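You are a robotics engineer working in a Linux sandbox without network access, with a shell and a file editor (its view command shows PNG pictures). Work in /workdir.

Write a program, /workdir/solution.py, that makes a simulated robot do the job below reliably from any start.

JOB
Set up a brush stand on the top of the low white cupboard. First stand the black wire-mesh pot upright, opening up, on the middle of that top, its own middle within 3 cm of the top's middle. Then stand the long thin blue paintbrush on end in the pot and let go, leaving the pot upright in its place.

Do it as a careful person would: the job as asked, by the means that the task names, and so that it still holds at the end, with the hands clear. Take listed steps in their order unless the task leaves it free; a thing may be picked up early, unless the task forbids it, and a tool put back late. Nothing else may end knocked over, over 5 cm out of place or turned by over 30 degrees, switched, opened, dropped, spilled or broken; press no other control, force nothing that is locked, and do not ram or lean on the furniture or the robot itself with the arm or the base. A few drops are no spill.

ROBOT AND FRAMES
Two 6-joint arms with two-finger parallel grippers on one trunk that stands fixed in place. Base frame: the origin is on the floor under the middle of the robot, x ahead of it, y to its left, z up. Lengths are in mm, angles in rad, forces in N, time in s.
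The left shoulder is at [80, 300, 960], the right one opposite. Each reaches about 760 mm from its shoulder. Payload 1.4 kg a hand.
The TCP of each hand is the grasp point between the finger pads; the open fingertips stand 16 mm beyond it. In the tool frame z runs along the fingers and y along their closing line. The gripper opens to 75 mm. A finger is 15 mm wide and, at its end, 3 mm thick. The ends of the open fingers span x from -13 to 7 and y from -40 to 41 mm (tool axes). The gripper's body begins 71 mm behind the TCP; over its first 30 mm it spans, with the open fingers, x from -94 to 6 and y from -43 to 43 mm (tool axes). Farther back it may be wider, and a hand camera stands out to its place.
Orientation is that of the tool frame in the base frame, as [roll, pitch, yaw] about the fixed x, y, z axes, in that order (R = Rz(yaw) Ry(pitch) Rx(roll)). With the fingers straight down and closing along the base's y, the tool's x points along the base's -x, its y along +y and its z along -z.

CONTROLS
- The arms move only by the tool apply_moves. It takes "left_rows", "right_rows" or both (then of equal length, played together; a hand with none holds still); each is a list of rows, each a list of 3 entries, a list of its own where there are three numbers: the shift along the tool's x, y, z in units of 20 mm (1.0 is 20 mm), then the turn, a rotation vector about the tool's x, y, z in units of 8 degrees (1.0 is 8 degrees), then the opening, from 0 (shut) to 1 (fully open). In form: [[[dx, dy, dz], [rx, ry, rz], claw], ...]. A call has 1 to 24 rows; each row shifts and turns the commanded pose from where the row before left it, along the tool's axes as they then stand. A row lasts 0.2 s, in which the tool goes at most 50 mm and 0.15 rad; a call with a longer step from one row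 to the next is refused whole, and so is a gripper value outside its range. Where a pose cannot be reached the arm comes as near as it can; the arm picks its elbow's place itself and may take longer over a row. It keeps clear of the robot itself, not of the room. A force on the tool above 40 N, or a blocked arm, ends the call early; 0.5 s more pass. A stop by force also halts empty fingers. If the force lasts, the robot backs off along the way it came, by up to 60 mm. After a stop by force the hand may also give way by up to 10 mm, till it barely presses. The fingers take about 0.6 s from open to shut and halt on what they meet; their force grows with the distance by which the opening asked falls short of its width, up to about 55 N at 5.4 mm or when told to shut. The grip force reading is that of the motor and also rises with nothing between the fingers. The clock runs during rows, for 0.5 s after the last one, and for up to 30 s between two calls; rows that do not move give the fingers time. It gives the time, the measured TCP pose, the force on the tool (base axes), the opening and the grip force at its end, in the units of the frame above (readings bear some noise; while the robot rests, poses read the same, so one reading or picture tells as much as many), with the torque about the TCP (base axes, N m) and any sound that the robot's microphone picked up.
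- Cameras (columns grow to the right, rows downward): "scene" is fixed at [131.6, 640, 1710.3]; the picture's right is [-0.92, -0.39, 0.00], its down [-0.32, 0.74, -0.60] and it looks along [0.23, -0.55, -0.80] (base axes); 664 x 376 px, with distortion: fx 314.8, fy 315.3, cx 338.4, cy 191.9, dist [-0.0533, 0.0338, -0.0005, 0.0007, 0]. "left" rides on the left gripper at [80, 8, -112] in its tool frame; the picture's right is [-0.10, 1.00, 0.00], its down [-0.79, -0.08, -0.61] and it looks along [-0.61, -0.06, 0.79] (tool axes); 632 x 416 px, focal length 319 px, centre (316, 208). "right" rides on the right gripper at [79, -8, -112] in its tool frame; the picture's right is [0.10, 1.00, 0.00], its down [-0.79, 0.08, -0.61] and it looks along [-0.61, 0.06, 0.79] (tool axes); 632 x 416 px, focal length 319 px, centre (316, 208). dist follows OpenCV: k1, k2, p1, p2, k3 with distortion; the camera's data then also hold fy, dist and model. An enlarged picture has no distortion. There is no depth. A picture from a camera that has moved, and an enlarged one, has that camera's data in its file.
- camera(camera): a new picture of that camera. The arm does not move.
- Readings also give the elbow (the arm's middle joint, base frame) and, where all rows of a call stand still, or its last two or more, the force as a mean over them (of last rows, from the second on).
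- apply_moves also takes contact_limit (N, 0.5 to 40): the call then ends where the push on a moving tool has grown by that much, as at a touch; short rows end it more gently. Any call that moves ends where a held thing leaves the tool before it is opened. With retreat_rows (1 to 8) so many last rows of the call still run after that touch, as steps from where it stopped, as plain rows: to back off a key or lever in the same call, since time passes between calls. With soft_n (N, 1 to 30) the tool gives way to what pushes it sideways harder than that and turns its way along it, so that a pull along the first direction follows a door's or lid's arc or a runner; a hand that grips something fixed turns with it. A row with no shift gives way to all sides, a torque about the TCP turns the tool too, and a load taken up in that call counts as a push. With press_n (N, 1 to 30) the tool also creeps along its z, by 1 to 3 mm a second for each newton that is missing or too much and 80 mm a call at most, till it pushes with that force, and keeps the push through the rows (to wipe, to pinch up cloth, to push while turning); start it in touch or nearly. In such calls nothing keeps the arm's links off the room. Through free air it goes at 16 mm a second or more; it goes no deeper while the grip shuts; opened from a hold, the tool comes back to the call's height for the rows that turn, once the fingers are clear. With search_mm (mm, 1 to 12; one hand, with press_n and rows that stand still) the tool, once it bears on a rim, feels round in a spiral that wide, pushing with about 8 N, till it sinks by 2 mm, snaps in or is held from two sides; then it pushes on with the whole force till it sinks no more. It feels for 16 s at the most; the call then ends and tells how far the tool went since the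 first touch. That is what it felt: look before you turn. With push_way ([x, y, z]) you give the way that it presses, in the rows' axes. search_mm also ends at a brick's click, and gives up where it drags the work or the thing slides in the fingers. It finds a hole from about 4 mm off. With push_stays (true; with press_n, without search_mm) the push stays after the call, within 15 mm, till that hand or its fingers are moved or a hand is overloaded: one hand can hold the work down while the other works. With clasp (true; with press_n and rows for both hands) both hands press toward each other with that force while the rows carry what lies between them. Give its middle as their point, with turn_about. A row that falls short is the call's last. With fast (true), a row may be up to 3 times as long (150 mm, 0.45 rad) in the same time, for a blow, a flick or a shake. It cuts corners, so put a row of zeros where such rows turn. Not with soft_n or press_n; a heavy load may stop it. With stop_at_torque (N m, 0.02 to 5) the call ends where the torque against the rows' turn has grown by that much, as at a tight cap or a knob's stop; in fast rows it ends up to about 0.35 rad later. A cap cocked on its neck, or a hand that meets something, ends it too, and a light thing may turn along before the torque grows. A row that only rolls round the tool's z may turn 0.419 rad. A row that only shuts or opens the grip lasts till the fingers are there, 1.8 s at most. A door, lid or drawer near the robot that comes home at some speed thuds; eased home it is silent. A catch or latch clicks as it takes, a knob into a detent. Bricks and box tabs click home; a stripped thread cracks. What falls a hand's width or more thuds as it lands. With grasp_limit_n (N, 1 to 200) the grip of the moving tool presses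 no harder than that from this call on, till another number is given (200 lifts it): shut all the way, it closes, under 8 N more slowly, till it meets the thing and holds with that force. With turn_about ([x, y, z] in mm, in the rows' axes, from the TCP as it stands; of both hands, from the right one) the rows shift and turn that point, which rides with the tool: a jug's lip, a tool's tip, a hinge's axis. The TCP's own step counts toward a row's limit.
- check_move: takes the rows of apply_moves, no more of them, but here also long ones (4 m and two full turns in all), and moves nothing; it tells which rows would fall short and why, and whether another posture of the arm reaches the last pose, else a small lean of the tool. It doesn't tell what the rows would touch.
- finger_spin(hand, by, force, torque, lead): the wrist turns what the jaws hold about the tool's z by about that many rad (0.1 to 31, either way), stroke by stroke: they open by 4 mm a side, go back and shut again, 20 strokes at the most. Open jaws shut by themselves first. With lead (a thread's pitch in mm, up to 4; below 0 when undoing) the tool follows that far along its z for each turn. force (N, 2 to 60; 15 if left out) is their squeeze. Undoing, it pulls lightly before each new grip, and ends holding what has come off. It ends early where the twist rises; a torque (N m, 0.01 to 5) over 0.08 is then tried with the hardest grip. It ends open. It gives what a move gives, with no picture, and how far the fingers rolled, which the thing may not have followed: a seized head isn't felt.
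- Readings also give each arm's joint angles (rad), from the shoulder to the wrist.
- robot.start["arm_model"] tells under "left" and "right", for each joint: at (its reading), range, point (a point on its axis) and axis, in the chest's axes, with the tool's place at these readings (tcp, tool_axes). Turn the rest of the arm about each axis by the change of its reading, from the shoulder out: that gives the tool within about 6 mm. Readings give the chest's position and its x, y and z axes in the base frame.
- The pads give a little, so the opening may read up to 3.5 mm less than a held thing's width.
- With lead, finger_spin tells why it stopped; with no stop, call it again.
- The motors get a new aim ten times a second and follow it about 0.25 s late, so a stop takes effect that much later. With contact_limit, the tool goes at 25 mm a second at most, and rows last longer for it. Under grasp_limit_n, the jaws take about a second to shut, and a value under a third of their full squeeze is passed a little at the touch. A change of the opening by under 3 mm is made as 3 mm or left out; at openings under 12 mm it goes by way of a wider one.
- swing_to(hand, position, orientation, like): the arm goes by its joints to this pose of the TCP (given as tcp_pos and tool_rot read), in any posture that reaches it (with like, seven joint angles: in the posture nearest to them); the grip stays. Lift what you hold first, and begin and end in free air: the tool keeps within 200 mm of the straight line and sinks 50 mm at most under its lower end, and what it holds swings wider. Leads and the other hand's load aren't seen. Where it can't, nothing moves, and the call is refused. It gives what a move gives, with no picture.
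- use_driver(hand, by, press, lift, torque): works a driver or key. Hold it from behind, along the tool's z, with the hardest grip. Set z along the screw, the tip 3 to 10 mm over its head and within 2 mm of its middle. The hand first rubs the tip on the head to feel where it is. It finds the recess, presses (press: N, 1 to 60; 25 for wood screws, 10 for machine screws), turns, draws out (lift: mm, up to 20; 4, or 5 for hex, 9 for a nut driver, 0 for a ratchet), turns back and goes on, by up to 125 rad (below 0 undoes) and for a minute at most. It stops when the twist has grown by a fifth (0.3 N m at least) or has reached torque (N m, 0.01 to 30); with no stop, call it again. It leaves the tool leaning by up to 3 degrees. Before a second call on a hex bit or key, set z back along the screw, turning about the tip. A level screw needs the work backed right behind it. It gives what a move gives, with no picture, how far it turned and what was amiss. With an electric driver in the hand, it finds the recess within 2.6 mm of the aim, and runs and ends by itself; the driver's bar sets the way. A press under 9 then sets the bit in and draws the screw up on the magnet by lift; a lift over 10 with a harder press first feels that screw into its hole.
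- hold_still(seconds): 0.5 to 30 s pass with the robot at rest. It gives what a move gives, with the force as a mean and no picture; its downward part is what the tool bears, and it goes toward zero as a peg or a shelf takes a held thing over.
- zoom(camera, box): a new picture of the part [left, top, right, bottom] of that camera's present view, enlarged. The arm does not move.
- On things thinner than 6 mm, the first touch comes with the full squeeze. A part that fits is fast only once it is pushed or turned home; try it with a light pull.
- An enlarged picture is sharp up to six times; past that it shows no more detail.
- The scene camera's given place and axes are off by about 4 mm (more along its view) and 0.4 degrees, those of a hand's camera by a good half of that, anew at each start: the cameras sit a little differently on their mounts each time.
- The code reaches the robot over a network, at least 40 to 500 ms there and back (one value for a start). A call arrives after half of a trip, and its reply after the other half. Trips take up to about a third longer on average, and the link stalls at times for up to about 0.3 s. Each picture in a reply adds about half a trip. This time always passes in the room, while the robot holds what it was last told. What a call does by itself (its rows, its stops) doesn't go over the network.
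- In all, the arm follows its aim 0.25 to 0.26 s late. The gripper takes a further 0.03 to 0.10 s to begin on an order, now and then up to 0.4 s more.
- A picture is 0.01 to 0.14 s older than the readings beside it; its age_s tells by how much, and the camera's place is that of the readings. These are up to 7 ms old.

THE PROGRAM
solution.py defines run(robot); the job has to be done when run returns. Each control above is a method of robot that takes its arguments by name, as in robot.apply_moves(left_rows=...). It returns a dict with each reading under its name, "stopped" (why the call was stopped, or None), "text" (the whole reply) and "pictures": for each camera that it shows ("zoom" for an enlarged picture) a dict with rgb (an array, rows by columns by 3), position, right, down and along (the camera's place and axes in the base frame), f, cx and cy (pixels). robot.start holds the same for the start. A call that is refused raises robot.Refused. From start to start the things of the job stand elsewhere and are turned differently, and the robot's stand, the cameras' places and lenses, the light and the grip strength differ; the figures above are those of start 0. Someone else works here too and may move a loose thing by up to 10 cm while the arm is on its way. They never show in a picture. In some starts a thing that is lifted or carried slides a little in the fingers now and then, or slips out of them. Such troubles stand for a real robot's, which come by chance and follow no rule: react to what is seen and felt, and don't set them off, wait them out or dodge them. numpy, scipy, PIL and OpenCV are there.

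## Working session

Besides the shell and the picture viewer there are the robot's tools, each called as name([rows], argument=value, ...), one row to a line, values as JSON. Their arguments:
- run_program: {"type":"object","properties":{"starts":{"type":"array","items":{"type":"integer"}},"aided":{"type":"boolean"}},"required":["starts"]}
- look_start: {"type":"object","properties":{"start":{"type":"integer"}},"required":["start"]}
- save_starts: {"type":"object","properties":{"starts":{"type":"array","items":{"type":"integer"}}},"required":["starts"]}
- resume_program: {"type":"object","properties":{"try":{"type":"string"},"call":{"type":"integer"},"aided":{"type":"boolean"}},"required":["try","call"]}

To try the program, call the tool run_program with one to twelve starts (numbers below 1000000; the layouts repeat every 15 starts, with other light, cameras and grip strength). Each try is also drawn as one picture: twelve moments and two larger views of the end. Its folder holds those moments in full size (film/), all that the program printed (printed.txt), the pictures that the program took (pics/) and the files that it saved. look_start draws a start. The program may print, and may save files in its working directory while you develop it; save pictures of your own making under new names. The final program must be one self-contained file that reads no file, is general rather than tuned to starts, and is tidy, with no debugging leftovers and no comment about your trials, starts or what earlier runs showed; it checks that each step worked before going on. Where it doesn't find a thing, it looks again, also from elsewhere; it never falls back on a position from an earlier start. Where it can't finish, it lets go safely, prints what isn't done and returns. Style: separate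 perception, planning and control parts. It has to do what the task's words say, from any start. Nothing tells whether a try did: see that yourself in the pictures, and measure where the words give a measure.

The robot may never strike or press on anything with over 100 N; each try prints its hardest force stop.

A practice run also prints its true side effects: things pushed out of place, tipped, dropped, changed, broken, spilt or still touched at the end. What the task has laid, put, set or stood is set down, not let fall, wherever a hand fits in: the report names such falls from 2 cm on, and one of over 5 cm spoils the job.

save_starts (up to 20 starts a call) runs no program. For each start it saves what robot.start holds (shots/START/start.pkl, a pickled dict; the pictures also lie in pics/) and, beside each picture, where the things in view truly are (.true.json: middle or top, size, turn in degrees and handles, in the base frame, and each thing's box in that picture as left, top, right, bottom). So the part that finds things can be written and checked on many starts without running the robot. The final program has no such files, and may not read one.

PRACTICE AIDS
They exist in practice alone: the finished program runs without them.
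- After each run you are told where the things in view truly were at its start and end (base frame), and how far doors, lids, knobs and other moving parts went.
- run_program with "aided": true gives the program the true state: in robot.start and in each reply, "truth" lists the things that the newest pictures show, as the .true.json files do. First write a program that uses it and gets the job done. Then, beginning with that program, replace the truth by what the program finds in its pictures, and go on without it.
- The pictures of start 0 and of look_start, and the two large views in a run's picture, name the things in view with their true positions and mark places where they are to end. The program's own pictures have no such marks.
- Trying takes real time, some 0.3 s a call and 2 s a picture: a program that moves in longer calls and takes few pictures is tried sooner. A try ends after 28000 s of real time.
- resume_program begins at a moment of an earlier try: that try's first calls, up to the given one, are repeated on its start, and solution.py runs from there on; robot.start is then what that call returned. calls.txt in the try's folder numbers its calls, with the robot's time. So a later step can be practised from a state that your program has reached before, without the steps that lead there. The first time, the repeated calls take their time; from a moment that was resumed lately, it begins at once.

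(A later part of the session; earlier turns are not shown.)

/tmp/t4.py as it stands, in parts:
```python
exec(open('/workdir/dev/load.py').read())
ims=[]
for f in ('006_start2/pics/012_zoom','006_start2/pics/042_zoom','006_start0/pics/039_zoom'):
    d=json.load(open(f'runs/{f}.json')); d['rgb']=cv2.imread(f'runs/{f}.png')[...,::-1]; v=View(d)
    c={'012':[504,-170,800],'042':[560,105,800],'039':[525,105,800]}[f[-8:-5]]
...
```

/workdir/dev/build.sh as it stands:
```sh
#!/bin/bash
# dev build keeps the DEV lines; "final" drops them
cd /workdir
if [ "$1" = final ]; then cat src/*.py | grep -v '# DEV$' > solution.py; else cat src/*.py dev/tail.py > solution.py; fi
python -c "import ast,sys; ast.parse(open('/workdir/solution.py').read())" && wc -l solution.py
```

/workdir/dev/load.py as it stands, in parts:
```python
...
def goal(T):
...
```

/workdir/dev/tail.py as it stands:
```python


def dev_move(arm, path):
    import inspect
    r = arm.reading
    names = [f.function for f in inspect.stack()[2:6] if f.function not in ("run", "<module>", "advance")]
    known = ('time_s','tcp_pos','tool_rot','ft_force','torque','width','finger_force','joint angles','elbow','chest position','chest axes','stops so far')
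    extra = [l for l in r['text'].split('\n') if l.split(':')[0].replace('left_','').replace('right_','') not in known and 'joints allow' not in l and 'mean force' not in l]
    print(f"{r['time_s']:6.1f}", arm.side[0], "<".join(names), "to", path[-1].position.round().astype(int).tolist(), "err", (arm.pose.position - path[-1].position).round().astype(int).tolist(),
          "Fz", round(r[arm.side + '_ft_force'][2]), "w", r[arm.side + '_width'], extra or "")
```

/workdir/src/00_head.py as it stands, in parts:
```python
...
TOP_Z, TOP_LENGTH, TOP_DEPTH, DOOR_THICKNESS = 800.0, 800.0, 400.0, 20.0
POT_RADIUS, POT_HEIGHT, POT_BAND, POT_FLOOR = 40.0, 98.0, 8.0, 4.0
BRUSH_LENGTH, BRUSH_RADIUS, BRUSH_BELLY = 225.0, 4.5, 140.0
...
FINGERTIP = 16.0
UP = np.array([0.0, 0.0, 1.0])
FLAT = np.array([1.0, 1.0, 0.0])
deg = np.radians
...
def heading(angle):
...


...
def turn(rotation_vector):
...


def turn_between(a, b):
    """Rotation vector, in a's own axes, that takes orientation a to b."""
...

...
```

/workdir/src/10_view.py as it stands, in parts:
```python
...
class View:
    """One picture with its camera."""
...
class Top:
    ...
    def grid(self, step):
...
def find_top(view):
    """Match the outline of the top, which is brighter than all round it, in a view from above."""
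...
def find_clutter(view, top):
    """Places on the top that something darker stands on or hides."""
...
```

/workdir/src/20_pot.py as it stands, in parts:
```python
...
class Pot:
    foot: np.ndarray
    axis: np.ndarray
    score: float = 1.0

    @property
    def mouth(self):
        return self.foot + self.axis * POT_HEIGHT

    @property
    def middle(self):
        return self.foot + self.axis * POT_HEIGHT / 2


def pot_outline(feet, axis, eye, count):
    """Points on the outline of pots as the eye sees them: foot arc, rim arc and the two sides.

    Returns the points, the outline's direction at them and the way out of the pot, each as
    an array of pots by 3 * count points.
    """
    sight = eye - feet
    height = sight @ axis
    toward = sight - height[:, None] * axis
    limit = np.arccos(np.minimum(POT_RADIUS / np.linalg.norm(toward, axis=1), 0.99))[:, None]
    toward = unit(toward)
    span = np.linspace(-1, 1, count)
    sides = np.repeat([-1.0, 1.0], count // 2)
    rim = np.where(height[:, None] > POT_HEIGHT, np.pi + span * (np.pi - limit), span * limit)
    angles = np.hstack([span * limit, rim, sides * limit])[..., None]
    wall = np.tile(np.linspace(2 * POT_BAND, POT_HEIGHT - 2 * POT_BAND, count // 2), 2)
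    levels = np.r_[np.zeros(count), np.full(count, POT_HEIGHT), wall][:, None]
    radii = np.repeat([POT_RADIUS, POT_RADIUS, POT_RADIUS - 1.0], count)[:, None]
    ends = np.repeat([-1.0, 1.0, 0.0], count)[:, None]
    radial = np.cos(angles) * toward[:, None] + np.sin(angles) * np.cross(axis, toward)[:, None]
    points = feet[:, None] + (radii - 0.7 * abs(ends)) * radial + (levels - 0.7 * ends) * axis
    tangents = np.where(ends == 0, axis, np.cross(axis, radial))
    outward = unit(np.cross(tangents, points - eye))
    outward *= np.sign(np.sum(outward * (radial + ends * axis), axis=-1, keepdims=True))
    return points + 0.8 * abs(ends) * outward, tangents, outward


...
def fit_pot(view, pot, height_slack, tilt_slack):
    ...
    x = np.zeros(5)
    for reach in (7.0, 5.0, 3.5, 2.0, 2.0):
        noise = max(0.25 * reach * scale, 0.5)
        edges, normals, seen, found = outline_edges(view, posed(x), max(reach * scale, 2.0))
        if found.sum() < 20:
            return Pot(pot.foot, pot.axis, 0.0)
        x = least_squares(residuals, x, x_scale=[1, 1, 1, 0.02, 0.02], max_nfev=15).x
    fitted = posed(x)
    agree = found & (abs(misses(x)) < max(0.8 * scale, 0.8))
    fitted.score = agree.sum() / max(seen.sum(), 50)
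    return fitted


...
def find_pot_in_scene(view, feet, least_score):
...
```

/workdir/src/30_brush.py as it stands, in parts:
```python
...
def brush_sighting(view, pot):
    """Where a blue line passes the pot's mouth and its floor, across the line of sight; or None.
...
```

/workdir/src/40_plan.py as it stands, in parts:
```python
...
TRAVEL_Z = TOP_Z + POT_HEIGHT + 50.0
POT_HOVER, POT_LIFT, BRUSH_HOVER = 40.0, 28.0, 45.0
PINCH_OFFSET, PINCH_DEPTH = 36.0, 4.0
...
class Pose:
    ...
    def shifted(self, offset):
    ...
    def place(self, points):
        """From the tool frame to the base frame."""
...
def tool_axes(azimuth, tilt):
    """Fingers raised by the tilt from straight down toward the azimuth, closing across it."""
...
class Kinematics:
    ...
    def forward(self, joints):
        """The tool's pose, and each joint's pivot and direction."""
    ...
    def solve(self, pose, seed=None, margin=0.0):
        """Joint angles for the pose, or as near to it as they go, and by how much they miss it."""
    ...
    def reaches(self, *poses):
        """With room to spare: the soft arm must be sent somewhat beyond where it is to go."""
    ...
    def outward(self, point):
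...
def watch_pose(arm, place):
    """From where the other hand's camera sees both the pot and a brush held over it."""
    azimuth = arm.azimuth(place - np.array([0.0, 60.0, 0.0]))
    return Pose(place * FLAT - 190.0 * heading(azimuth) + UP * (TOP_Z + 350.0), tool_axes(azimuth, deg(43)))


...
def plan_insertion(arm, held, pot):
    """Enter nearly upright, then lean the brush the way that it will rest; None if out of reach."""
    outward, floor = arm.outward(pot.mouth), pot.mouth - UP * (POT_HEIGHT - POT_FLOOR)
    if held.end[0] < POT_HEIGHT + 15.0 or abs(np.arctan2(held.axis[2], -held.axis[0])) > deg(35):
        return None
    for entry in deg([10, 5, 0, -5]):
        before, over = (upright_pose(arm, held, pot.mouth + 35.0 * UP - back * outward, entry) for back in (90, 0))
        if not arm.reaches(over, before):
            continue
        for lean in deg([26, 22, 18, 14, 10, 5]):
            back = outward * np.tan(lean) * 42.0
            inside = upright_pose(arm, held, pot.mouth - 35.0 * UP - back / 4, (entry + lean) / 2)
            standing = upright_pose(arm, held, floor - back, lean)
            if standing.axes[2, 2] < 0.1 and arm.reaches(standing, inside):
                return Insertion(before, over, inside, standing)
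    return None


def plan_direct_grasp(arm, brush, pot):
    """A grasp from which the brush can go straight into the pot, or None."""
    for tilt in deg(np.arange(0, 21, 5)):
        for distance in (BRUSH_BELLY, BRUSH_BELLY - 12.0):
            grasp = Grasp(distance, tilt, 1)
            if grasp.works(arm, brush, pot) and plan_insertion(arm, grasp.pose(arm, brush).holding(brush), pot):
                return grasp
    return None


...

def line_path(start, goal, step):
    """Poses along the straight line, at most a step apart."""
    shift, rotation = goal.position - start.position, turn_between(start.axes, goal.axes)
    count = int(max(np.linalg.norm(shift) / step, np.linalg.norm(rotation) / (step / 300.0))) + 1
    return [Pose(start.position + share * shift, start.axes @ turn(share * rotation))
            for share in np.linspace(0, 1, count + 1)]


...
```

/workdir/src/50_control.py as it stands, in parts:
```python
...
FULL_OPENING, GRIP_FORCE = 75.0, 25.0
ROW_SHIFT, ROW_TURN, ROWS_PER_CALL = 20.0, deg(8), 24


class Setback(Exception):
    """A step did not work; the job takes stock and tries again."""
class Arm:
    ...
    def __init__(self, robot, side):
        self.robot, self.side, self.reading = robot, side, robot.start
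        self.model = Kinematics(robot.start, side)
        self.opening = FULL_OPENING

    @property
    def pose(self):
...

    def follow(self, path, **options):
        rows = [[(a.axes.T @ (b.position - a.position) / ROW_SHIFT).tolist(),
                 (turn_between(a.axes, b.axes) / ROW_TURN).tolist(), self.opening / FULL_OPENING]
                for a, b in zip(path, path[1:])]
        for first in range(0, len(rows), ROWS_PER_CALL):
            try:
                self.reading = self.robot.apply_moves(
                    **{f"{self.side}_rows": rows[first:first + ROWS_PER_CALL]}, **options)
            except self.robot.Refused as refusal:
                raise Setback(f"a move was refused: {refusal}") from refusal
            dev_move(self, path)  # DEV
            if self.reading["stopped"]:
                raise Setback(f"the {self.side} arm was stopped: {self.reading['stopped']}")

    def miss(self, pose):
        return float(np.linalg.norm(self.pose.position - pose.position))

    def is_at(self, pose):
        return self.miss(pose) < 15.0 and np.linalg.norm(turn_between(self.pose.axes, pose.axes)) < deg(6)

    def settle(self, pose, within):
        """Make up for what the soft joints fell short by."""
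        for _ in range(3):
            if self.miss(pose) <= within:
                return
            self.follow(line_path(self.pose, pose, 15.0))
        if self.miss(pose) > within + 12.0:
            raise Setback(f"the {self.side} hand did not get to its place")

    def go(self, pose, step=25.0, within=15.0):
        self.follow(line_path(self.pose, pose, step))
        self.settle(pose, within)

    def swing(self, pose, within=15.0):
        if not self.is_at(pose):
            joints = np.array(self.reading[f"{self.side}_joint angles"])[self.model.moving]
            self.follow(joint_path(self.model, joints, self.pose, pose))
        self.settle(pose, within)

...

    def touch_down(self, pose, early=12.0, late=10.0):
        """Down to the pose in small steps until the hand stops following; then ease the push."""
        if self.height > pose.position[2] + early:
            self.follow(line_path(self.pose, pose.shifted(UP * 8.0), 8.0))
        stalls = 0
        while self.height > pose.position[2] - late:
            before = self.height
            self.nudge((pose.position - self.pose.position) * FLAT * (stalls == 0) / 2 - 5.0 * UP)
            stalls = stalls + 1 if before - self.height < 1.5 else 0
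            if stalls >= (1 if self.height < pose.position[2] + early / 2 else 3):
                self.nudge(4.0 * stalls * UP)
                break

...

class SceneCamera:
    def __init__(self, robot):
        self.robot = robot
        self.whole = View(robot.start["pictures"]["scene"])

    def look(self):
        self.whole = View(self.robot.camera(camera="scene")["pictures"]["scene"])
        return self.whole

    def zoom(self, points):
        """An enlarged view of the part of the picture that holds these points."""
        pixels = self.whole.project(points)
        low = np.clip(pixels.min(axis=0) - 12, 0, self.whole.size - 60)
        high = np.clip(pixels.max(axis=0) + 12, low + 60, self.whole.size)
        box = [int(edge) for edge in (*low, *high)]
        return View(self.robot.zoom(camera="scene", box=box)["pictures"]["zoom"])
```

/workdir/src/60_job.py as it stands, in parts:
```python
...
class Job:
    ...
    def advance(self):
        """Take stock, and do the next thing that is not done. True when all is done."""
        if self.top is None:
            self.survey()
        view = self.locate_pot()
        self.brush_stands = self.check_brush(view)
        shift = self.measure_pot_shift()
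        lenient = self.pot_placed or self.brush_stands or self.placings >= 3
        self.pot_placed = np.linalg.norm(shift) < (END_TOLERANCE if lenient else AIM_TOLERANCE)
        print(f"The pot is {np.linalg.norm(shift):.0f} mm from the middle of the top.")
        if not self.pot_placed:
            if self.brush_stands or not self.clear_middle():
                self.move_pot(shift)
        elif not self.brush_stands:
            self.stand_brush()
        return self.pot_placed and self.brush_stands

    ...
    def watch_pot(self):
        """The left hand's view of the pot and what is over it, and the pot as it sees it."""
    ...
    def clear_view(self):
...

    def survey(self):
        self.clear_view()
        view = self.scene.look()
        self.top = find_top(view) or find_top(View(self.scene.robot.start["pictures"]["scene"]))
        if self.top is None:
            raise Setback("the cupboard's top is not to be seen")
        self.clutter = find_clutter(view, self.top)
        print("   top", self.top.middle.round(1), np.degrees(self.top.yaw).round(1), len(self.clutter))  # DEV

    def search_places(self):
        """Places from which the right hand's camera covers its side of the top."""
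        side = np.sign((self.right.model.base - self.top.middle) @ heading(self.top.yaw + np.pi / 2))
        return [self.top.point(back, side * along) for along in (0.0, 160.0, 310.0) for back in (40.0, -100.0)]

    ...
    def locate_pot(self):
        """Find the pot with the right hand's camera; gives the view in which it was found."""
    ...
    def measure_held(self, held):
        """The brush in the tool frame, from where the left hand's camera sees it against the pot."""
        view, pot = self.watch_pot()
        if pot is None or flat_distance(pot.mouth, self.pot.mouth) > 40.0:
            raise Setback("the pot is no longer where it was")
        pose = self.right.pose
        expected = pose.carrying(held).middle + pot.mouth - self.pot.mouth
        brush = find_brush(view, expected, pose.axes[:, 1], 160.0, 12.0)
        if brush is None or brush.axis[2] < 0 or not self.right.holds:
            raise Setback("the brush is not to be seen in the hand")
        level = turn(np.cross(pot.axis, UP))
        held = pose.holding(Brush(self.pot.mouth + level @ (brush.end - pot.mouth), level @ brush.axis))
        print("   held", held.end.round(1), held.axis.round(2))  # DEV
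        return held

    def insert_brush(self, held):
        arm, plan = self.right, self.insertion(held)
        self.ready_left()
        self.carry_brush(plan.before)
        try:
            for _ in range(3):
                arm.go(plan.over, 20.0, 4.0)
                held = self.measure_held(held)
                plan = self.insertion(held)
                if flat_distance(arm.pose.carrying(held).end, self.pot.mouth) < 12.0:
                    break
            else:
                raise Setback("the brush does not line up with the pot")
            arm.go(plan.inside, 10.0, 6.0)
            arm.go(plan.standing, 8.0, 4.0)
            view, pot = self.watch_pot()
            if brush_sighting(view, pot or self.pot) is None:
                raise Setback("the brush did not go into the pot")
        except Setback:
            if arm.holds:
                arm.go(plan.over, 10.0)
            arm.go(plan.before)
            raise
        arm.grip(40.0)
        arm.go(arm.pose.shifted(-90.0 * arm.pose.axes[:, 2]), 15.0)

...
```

View /tmp/a.png

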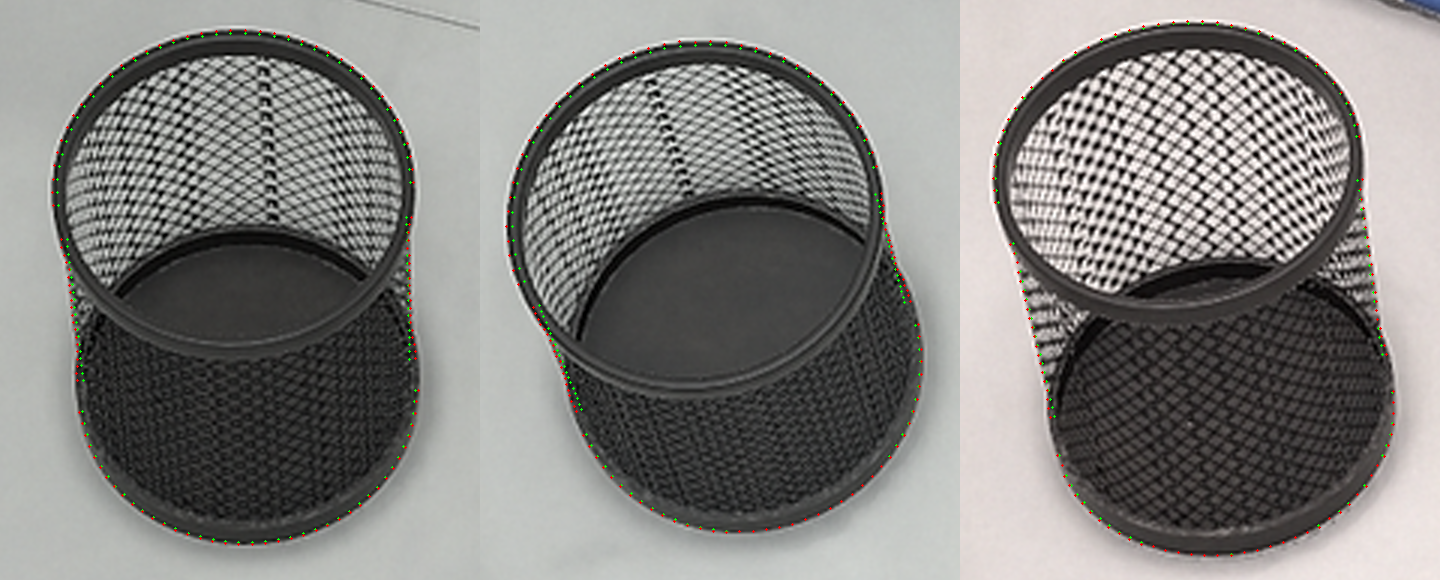

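```bash
cd /workdir && python - <<'E'
def sub(p,a,b,n=1):
    s=open(p).read(); assert s.count(a)>=1,(p,a); open(p,'w').write(s.replace(a,b) if n==0 else s.replace(a,b,n))
def between(p,a,b,new):
    s=open(p).read(); i=s.index(a); j=s.index(b,i) if b else len(s); open(p,'w').write(s[:i]+new+s[j:])
P='src/20_pot.py'
sub(P,"np.linspace(2 * POT_BAND, POT_HEIGHT - 2 * POT_BAND, count // 2)","np.linspace(0.3, 0.7, count // 2) * POT_HEIGHT")
sub(P,"POT_RADIUS - 1.0], count)","POT_RADIUS - 1.5], count)")
sub(P,"max(0.8 * scale, 0.8))","max(1.2 * scale, 0.8))")
sub('src/00_head.py',"POT_RADIUS, POT_HEIGHT, POT_BAND, POT_FLOOR = 40.0, 98.0, 8.0, 4.0","POT_RADIUS, POT_HEIGHT, POT_FLOOR = 40.0, 98.0, 4.0")
P='src/40_plan.py'
sub(P,"POT_HOVER, POT_LIFT, BRUSH_HOVER = 40.0, 28.0, 45.0","POT_HOVER, POT_LIFT, BRUSH_HOVER = 40.0, 24.0, 45.0")
sub(P,"190.0 * heading(azimuth) + UP * (TOP_Z + 350.0), tool_axes(azimuth, deg(43)))","200.0 * heading(azimuth) + UP * (TOP_Z + 320.0), tool_axes(azimuth, deg(30)))")
sub(P,"""            if standing.axes[2, 2] < 0.1 and arm.reaches(standing, inside):
""","""            over_rim = standing.place(np.array([7.0, 0.0, FINGERTIP]))[2] - pot.mouth[2]
            if over_rim > 15.0 and standing.axes[2, 2] < 0.1 and arm.reaches(standing, inside):
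""")
sub(P,"for distance in (BRUSH_BELLY, BRUSH_BELLY - 12.0):","for distance in BRUSH_BELLY + np.array([0.0, -8.0, 10.0]):")
between(P,"def line_path(",None,'''def poses_between(start, goal, step):
    """Poses along the straight line from start to goal, at most a step apart."""
    shift, rotation = goal.position - start.position, turn_between(start.axes, goal.axes)
    count = int(max(np.linalg.norm(shift), 300.0 * np.linalg.norm(rotation)) / step) + 1
    return [Pose(start.position + share * shift, start.axes @ turn(share * rotation))
            for share in np.linspace(0, 1, count + 1)]


def line_path(arm, joints, goal, step):
    """Joint angles that take the tool along a straight line."""
    path = [joints]
    for pose in poses_between(arm.forward(joints)[0], goal, step)[1:]:
        path.append(arm.solve(pose, path[-1], deg(1.5))[0])
    return path


def joint_path(arm, joints, goal):
    """Joint angles that all turn evenly, so that the wrist never winds past its stops."""
    last = arm.solve(goal, margin=deg(1.5))[0]
    length = np.linalg.norm(goal.position - arm.forward(joints)[0].position)
    count = int(max(length / 25.0, abs(last - joints).max() / 0.1)) + 2
    return list(np.linspace(joints, last, count + 1))
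''')
P='src/50_control.py'
sub(P,"ROW_SHIFT, ROW_TURN, ROWS_PER_CALL = 20.0, deg(8), 24\n","""ROW_SHIFT, ROW_TURN, ROWS_PER_CALL = 20.0, deg(8), 24
# How far each joint's aim has to lead it before friction lets it follow.
JOINT_SLACK = deg([0.18, 0.65, 0.5, 0.4, 0.25, 0.28])
""")
sub(P,"        self.opening = FULL_OPENING\n","        self.opening = FULL_OPENING\n        self.lead = np.zeros_like(JOINT_SLACK)\n")
sub(P,"""    @property
    def height(self):""","""    @property
    def joints(self):
        return self.model.solve(self.pose, np.array(self.reading[f"{self.side}_joint angles"])[self.model.moving])[0]

    @property
    def height(self):""")
between(P,"    def follow(self, path","    def miss(self",'''    def follow(self, path, **options):
        """Go along these joint angles, taking up each joint's slack wherever it turns back."""
        aims = [path[0] + self.lead]
        for before, joints in zip(path, path[1:]):
            self.lead = np.clip(self.lead + 6 * (joints - before), -JOINT_SLACK, JOINT_SLACK)
            aims.append(joints + self.lead)
        poses = [self.model.forward(aims[0])[0]]
        for aim in aims[1:]:
            poses += poses_between(poses[-1], self.model.forward(aim)[0], 42.0)[1:]
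        rows = [[(a.axes.T @ (b.position - a.position) / ROW_SHIFT).tolist(),
                 (turn_between(a.axes, b.axes) / ROW_TURN).tolist(), self.opening / FULL_OPENING]
                for a, b in zip(poses, poses[1:])]
        self.lead = np.zeros_like(JOINT_SLACK)
        for first in range(0, len(rows), ROWS_PER_CALL):
            try:
                self.reading = self.robot.apply_moves(
                    **{f"{self.side}_rows": rows[first:first + ROWS_PER_CALL]}, **options)
            except self.robot.Refused as refusal:
                raise Setback(f"a move was refused: {refusal}") from refusal
            dev_move(self, [self.model.forward(path[-1])[0]], aims[-1], first + ROWS_PER_CALL >= len(rows))  # DEV
            if self.reading["stopped"]:
                raise Setback(f"the {self.side} arm was stopped: {self.reading['stopped']}")
        self.lead = np.clip(aims[-1] - self.joints, -JOINT_SLACK, JOINT_SLACK)

    def straight(self, pose, step):
        self.follow(line_path(self.model, self.joints, pose, step))

''')
sub(P,"self.follow(line_path(self.pose, pose, 15.0))","self.straight(pose, 15.0)")
sub(P,"self.follow(line_path(self.pose, pose, step))","self.straight(pose, step)")
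sub(P,"""            joints = np.array(self.reading[f"{self.side}_joint angles"])[self.model.moving]
            self.follow(joint_path(self.model, joints, self.pose, pose))""","""            self.follow(joint_path(self.model, self.joints, pose))""")
between(P,"    def touch_down(","class SceneCamera",'''    def touch_down(self, pose, late=10.0):
        """Down to the pose, and so much farther at most, till the hand stops following."""
        if self.height > pose.position[2] + 10.0:
            self.straight(pose.shifted(UP * 7.0), 8.0)
        stalls = 0
        while self.height > pose.position[2] - late:
            before = self.height
            self.nudge((pose.position - self.pose.position) * FLAT * (stalls == 0) / 2 - 5.0 * UP)
            stalls = stalls + 1 if before - self.height < 1.5 else 0
            if stalls >= (1 if self.height < pose.position[2] + 6.0 else 2):
                self.ease(4.0 * stalls)
                break

    def nudge(self, offset):
        self.straight(self.pose.shifted(offset), 10.0)

    def ease(self, distance):
        """Raise the aim of a hand that presses down, without lifting the hand."""
        lead, self.lead = self.lead, -self.lead
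        self.nudge(UP * distance)
        self.lead = lead

    def grip(self, opening):
        self.opening = opening
        self.follow([self.joints] * 2, grasp_limit_n=GRIP_FORCE)


''')
P='src/60_job.py'
sub(P,"""        if self.top is None:
            self.survey()
        view = self.locate_pot()""","""        view = self.locate_pot()""")
between(P,"    def survey(self):","    def search_places",'''    def survey(self):
        """The scene camera's view with the arms out of the way; the first one gives the top."""
        self.clear_view()
        view = self.scene.look()
        if self.top is None:
            self.top = find_top(view) or find_top(self.scene.first)
            if self.top is None:
                raise Setback("the cupboard's top is not to be seen")
            self.clutter = find_clutter(view, self.top)
            print("   top", self.top.middle.round(1), np.degrees(self.top.yaw).round(1), len(self.clutter))  # DEV
        return view

''')
sub(P,"""        self.clear_view()
        hint = find_pot_in_scene(self.scene.look(), self.top.grid(4.0), 0.6)""","""        hint = find_pot_in_scene(self.survey(), self.top.grid(4.0), 0.6)""")
sub(P,"""        return held

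    def insert_brush""","""        return held, pot

    def insert_brush""")
sub(P,'''"""The brush in the tool frame, from where the left hand's camera sees it against the pot."""''','''"""The brush in the tool frame, from where the left hand's camera sees it against the pot.

        Also gives the pot as that camera sees it.
        """''')
sub(P,"held = self.measure_held(held)","held, watched_pot = self.measure_held(held)")
sub(P,"""            arm.go(plan.standing, 8.0, 4.0)
            view, pot = self.watch_pot()
            if brush_sighting(view, pot or self.pot) is None:""","""            arm.touch_down(plan.standing, 3.0)
            if brush_sighting(self.left.look(), watched_pot) is None:""")
sub(P,"arm.go(arm.pose.shifted(-90.0 * arm.pose.axes[:, 2]), 15.0)","arm.go(arm.pose.shifted(45.0 * UP - 70.0 * arm.model.outward(self.pot.foot)), 15.0)")
sub('src/50_control.py','''        self.whole = View(robot.start["pictures"]["scene"])

    def look(self):
        self.whole = View(self.robot.camera(camera="scene")["pictures"]["scene"])
        return self.whole
''','''        self.first = View(robot.start["pictures"]["scene"])

    def look(self):
        return View(self.robot.camera(camera="scene")["pictures"]["scene"])
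''')
sub('src/50_control.py','self.whole.','self.first.',0)
P='dev/tail.py'
sub(P,"def dev_move(arm, path):","def dev_move(arm, path, aim, last):")
sub(P,'''r[arm.side + '_width'], extra or "")''','''r[arm.side + '_width'], "lag", np.degrees(aim - arm.joints).round(1).tolist() if last else "", extra or "")''')
sub(P,"inspect.stack()[2:6] if f.function not in (","inspect.stack()[2:7] if f.function not in ('straight', ")
E
sed -n '/def ease/,/def grip/p' src/50_control.py; dev/build.sh; python dev/t_plan.py | cut -c1-100; python /tmp/t4.py
```

```text
    def ease(self, distance):
        """Raise the aim of a hand that presses down, without lifting the hand."""
        lead, self.lead = self.lead, -self.lead
        self.nudge(UP * distance)
        self.lead = lead

    def grip(self, opening):
1226 solution.py
0 [ 515.  100.] look [35, 35] pinch 46 grasp 140.0 15 lean [10, 26] watch True True  0.1s
1 [ 565.  100.] look [35, 35] pinch 50 grasp 140.0 0 lean [10, 26] watch True True  0.0s
2 [ 565.  100.] look [35, 35] pinch 50 grasp 140.0 0 lean [10, 26] watch True True relay Grasp(dista
3 [ 515.  100.] look [35, 35] pinch 46 grasp 140.0 0 lean [10, 26] watch True True  0.0s
4 [ 515.  100.] look [35, 35] pinch 46 grasp 140.0 0 lean [10, 26] watch True True relay Grasp(dista
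5 [ 515.  100.] look [35, 35] pinch 46 grasp 140.0 0 lean [10, 26] watch True True  0.0s
6 [ 465.  100.] look [35, 35] pinch 46 grasp 140.0 0 lean [10, 26] watch True True  0.0s
7 [ 515.  100.] look [35, 35] pinch 46 grasp 140.0 0 lean [10, 26] watch True True relay Grasp(dista
8 [ 565.  150.] look [35, 35] pinch 58 grasp 140.0 0 lean [10, 26] watch True True  0.1s
9 [ 565.  100.] look [35, 35] pinch 50 grasp 140.0 0 lean [10, 26] watch True True  0.0s
10 [ 515.   50.] look [35, 35] pinch 46 grasp 140.0 0 lean [10, 26] watch True True  0.0s
11 [ 465.  150.] look [35, 35] pinch 46 grasp 140.0 0 lean [10, 26] watch True True relay Grasp(dist
12 [ 515.  150.] look [35, 35] pinch 50 grasp 140.0 0 lean [10, 26] watch True True  0.0s
13 [ 515.   50.] look [35, 35] pinch 46 grasp 140.0 0 lean [10, 26] watch True True  0.0s
14 [ 465.  150.] look [35, 35] pinch 46 grasp 140.0 0 lean [10, 26] watch True True relay Grasp(dist
   pot [ 503.3 -169.4  800.3] [ 0.1 -0.6] [0.81, 0.81, 0.88]
   pot [ 559.4  104.8  800.3] [ 0.3 -0.6] [0.83, 0.28, 0.78]
   pot [ 525.7  106.   800.5] [ 0.3 -0.3] [1.0, 1.0, 0.38]
```

```bash
cd /workdir && cat > dev/ed.py <<'E'
def sub(p,a,b,n=1):
    s=open(p).read(); assert s.count(a)>=1,(p,a); open(p,'w').write(s.replace(a,b) if n==0 else s.replace(a,b,n))
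def between(p,a,b,new):
    s=open(p).read(); i=s.index(a); j=s.index(b,i) if b else len(s); open(p,'w').write(s[:i]+new+s[j:])
E
python - <<'E'
exec(open('dev/ed.py').read())
P='src/50_control.py'
sub(P,'''    def follow(self, path, **options):
        """Go along these joint angles, taking up each joint's slack wherever it turns back."""''','''    def follow(self, path, pressing=False, **options):
        """Go along these joint angles, taking up each joint's slack wherever it turns back.

        What a pressing move falls short by is remembered, and the next move takes that push off.
        """''')
sub(P,'''        self.lead = np.clip(aims[-1] - self.joints, -JOINT_SLACK, JOINT_SLACK)

    def straight(self, pose, step):
        self.follow(line_path(self.model, self.joints, pose, step))
''','''        self.lead = aims[-1] - self.joints
        if not pressing:
            self.lead = np.clip(self.lead, -JOINT_SLACK, JOINT_SLACK)

    def straight(self, pose, step, pressing=False):
        self.follow(line_path(self.model, self.joints, pose, step), pressing)
''')
between(P,"    def touch_down(","    def grip(",'''    def touch_down(self, pose, late=10.0):
        """Down to the pose, and so much farther at most, till the hand stops following."""
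        if self.height > pose.position[2] + 10.0:
            self.straight(pose.shifted(UP * 7.0), 8.0)
        stalls = 0
        while self.height > pose.position[2] - late and stalls < (1 if self.height < pose.position[2] + 4.0 else 2):
            before = self.pose
            drift = (pose.position - before.position) * FLAT / 2
            self.straight(before.shifted(drift - 6.0 * (1 + stalls) * UP), 15.0, pressing=True)
            stalls = stalls + 1 if before.position[2] - self.height < 1.5 else 0
        self.follow([self.joints] * 2)

''')
E
dev/build.sh; cat > dev/brief.sh <<'E'
#!/bin/bash
# non-move lines of the given runs
for r in "$@"; do echo "== $r $(tail -1 /workdir/runs/$r/calls.txt)"; grep -v "^ *[0-9.]* [lr] .* lag \(\[[^]]*\]\)\? *$" /workdir/runs/$r/printed.txt | cut -c1-${W:-170}; done
E
chmod +x dev/brief.sh
cat >> dev/tail.py <<'E'


_run = run


def run(robot):
    """Keeps the reply of run_program short: the details go to a file."""
    import contextlib, io, traceback
    text = io.StringIO()
    try:
        with contextlib.redirect_stdout(text):
            _run(robot)
    finally:
        open("detail.txt", "w").write(text.getvalue())
        for line in text.getvalue().split("\n"):
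            if line[:1].isalpha() or "['" in line or '["' in line:
                print(line[-230:])
E
sed -i 's/printed.txt/detail.txt/' dev/brief.sh; dev/build.sh
```

```text
1221 solution.py
1238 solution.py
```

run_program(starts=[0,2,6,8])

```text
start 0: the program ran to its end; ended at 175 s after 119 calls; force stops 0; side effects: none; picture: runs/009_start0/film.png
truly, at the start (base frame, mm): pen pot middle [548.0, -107.0, 849.0], turned -81.0 degrees; craft cupboard top top [515.0, 100.0, 800.0], turned -90.0 degrees; fine brush middle [488.0, -37.0, 805.0], turned 1.0 degrees; desk lamp middle [540.0, 329.0, 1028.0], turned -140.0 degrees; desk lamp switch middle [551.0, 244.0, 822.0], slid to -0.0 (shut 0.0, open 2.0); stapler arm middle [630.0, -191.0, 841.0], turned to -0.0 degrees (shut 0.0, open 9.0); stapler middle [630.0, -190.0, 816.0], turned -90.0 degrees; desk lamp plug middle [708.0, -120.0, 950.0], turned -90.0 degrees; desk lamp cord middle [680.0, -10.0, 821.0]
truly, at the end (base frame, mm): pen pot middle [519.0, 100.0, 849.0], turned -60.0 degrees; craft cupboard top top [515.0, 100.0, 800.0], turned -90.0 degrees; fine brush middle [541.0, 121.0, 897.0], turned 46.0 degrees; stapler arm middle [630.0, -191.0, 841.0], turned to -0.0 degrees (shut 0.0, open 9.0); stapler middle [630.0, -190.0, 816.0], turned -90.0 degrees; desk lamp plug middle [708.0, -120.0, 950.0], turned -90.0 degrees
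truly, parts that move: desk lamp switch slides from 0 (shut) to 2 (open) mm: -0 at the start, -0 to -0 on the way, -0 at the end; stapler arm turns from 0 (shut) to 9 (open) degrees: -0 at the start, -0 to -0 on the way, -0 at the end; right craft cupboard door turns from 0 (shut) to 108 (open) degrees: 0 at the start, 0 to 0 on the way, 0 at the end
The pot is 208 mm from the middle of the top.
The pot is 17 mm from the middle of the top.
The pot is 3 mm from the middle of the top.
96.7 r go<lift<carry_brush<insert_brush to [523, -37, 865] err [-1, 0, -5] Fz 0 w 0.0 lag [0.1, -0.8, -1.3, 1.0, 0.0, 0.2] ['stopped in row 5 (right hand): the held thing left the tool; the commanded pose is now the measured one']
Setback: the right arm was stopped: stopped in row 5 (right hand): the held thing left the tool; the commanded pose is now the measured one.
The pot is 3 mm from the middle of the top.
The pot is 4 mm from the middle of the top.
Done: the pot stands on the middle of the top with the brush in it.

start 2: the program ran to its end; ended at 152 s after 91 calls; force stops 0; side effects: none; picture: runs/009_start2/film.png
truly, at the start (base frame, mm): pen pot middle [504.0, -170.0, 849.0], turned 142.0 degrees; craft cupboard top top [565.0, 100.0, 800.0], turned -90.0 degrees; fine brush middle [486.0, -30.0, 805.0], turned 179.0 degrees; desk lamp switch middle [601.0, 244.0, 822.0], slid to -0.0 (shut 0.0, open 2.0); desk lamp middle [590.0, 329.0, 1028.0], turned -140.0 degrees; stapler arm middle [680.0, -191.0, 841.0], turned to -0.0 degrees (shut 0.0, open 9.0); stapler middle [680.0, -190.0, 816.0], turned -90.0 degrees; desk lamp plug middle [758.0, -120.0, 950.0], turned -90.0 degrees; left craft cupboard door middle [354.0, 299.0, 441.0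], turned to 0.0 degrees (shut 0.0, open 108.0); desk lamp cord middle [730.0, -10.0, 821.0]
truly, at the end (base frame, mm): pen pot middle [569.0, 104.0, 849.0], turned 171.0 degrees; craft cupboard top top [565.0, 100.0, 800.0], turned -90.0 degrees; fine brush middle [590.0, 126.0, 897.0], turned 35.0 degrees; stapler arm middle [680.0, -191.0, 841.0], turned to -0.0 degrees (shut 0.0, open 9.0); stapler middle [680.0, -190.0, 816.0], turned -90.0 degrees
truly, parts that move: desk lamp switch slides from 0 (shut) to 2 (open) mm: -0 at the start, -0 to -0 on the way, -0 at the end; stapler arm turns from 0 (shut) to 9 (open) degrees: -0 at the start, -0 to -0 on the way, -0 at the end; left craft cupboard door turns from 0 (shut) to 108 (open) degrees: 0 at the start, 0 to 0 on the way, 0 at the end; right craft cupboard door turns from 0 (shut) to 108 (open) degrees: 0 at the start, 0 to 0 on the way, 0 at the end
The pot is 278 mm from the middle of the top.
The pot is 5 mm from the middle of the top.
The pot is 5 mm from the middle of the top.
Done: the pot stands on the middle of the top with the brush in it.

start 6: the program ran to its end; ended at 203 s after 113 calls; force stops 0; side effects: none; picture: runs/009_start6/film.png
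truly, at the start (base frame, mm): pen pot middle [459.0, -239.0, 849.0], turned 40.0 degrees; craft cupboard top top [465.0, 100.0, 800.0], turned -90.0 degrees; fine brush middle [289.0, -124.0, 805.0], turned -77.0 degrees; desk lamp middle [490.0, 329.0, 1028.0], turned -140.0 degrees; desk lamp switch middle [501.0, 244.0, 822.0], slid to -0.0 (shut 0.0, open 2.0); stapler arm middle [580.0, -191.0, 841.0], turned to -0.0 degrees (shut 0.0, open 9.0); stapler middle [580.0, -190.0, 816.0], turned -90.0 degrees; desk lamp cord middle [630.0, -10.0, 821.0]; desk lamp plug middle [658.0, -120.0, 950.0], turned -90.0 degrees
truly, at the end (base frame, mm): pen pot middle [471.0, 103.0, 849.0], turned 72.0 degrees; craft cupboard top top [465.0, 100.0, 800.0], turned -90.0 degrees; fine brush middle [493.0, 122.0, 897.0], turned 41.0 degrees; stapler arm middle [580.0, -191.0, 841.0], turned to -0.0 degrees (shut 0.0, open 9.0); stapler middle [580.0, -190.0, 816.0], turned -90.0 degrees; desk lamp plug middle [658.0, -120.0, 950.0], turned -90.0 degrees
truly, parts that move: desk lamp switch slides from 0 (shut) to 2 (open) mm: -0 at the start, -0 to -0 on the way, -0 at the end; stapler arm turns from 0 (shut) to 9 (open) degrees: -0 at the start, -0 to -0 on the way, -0 at the end; right craft cupboard door turns from 0 (shut) to 108 (open) degrees: 0 at the start, 0 to 0 on the way, 0 at the end
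The pot is 339 mm from the middle of the top.
Setback: the pot is no longer where it was.
The pot is 339 mm from the middle of the top.
Setback: the pot is no longer where it was.
The pot is 339 mm from the middle of the top.
Setback: the pot is no longer where it was.
The pot is 339 mm from the middle of the top.
Setback: the pot is no longer where it was.
The pot is 339 mm from the middle of the top.
Setback: the pot is no longer where it was.
The pot is 339 mm from the middle of the top.
Setback: the pot is no longer where it was.
The pot is 339 mm from the middle of the top.
Setback: the pot is no longer where it was.
The pot is 339 mm from the middle of the top.
The pot is 12 mm from the middle of the top.
The pot is 11 mm from the middle of the top.
Done: the pot stands on the middle of the top with the brush in it.

start 8: the program ran to its end; ended at 213 s after 153 calls; force stops 0; side effects: none; picture: runs/009_start8/film.png
truly, at the start (base frame, mm): pen pot middle [583.0, -121.0, 849.0], turned -129.0 degrees; fine brush middle [476.0, -158.0, 805.0], turned 90.0 degrees; desk lamp switch middle [601.0, 294.0, 822.0], slid to -0.0 (shut 0.0, open 2.0); desk lamp middle [590.0, 379.0, 1028.0], turned -140.0 degrees; stapler middle [680.0, -140.0, 816.0], turned -90.0 degrees; stapler arm middle [680.0, -141.0, 841.0], turned to -0.0 degrees (shut 0.0, open 9.0); desk lamp plug middle [758.0, -70.0, 950.0], turned -90.0 degrees; desk lamp cord middle [730.0, 40.0, 821.0]
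truly, at the end (base frame, mm): pen pot middle [577.0, 164.0, 849.0], turned -146.0 degrees; craft cupboard top top [565.0, 150.0, 800.0], turned -90.0 degrees; fine brush middle [594.0, 187.0, 897.0], turned 42.0 degrees; stapler arm middle [680.0, -141.0, 841.0], turned to -0.0 degrees (shut 0.0, open 9.0); stapler middle [680.0, -140.0, 816.0], turned -90.0 degrees
truly, parts that move: desk lamp switch slides from 0 (shut) to 2 (open) mm: -0 at the start, -0 to -0 on the way, -0 at the end; stapler arm turns from 0 (shut) to 9 (open) degrees: -0 at the start, -0 to -0 on the way, -0 at the end; right craft cupboard door turns from 0 (shut) to 108 (open) degrees: 0 at the start, 0 to 0 on the way, 0 at the end
The pot is 272 mm from the middle of the top.
Setback: the pot is no longer where it was.
The pot is 272 mm from the middle of the top.
Setback: the pot is no longer where it was.
The pot is 272 mm from the middle of the top.
Setback: the pot is no longer where it was.
The pot is 272 mm from the middle of the top.
Setback: the pot is no longer where it was.
The pot is 272 mm from the middle of the top.
The pot is 22 mm from the middle of the top.
The pot is 13 mm from the middle of the top.
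The pot is 20 mm from the middle of the top.
The pot is 20 mm from the middle of the top.
Done: the pot stands on the middle of the top with the brush in it.
```

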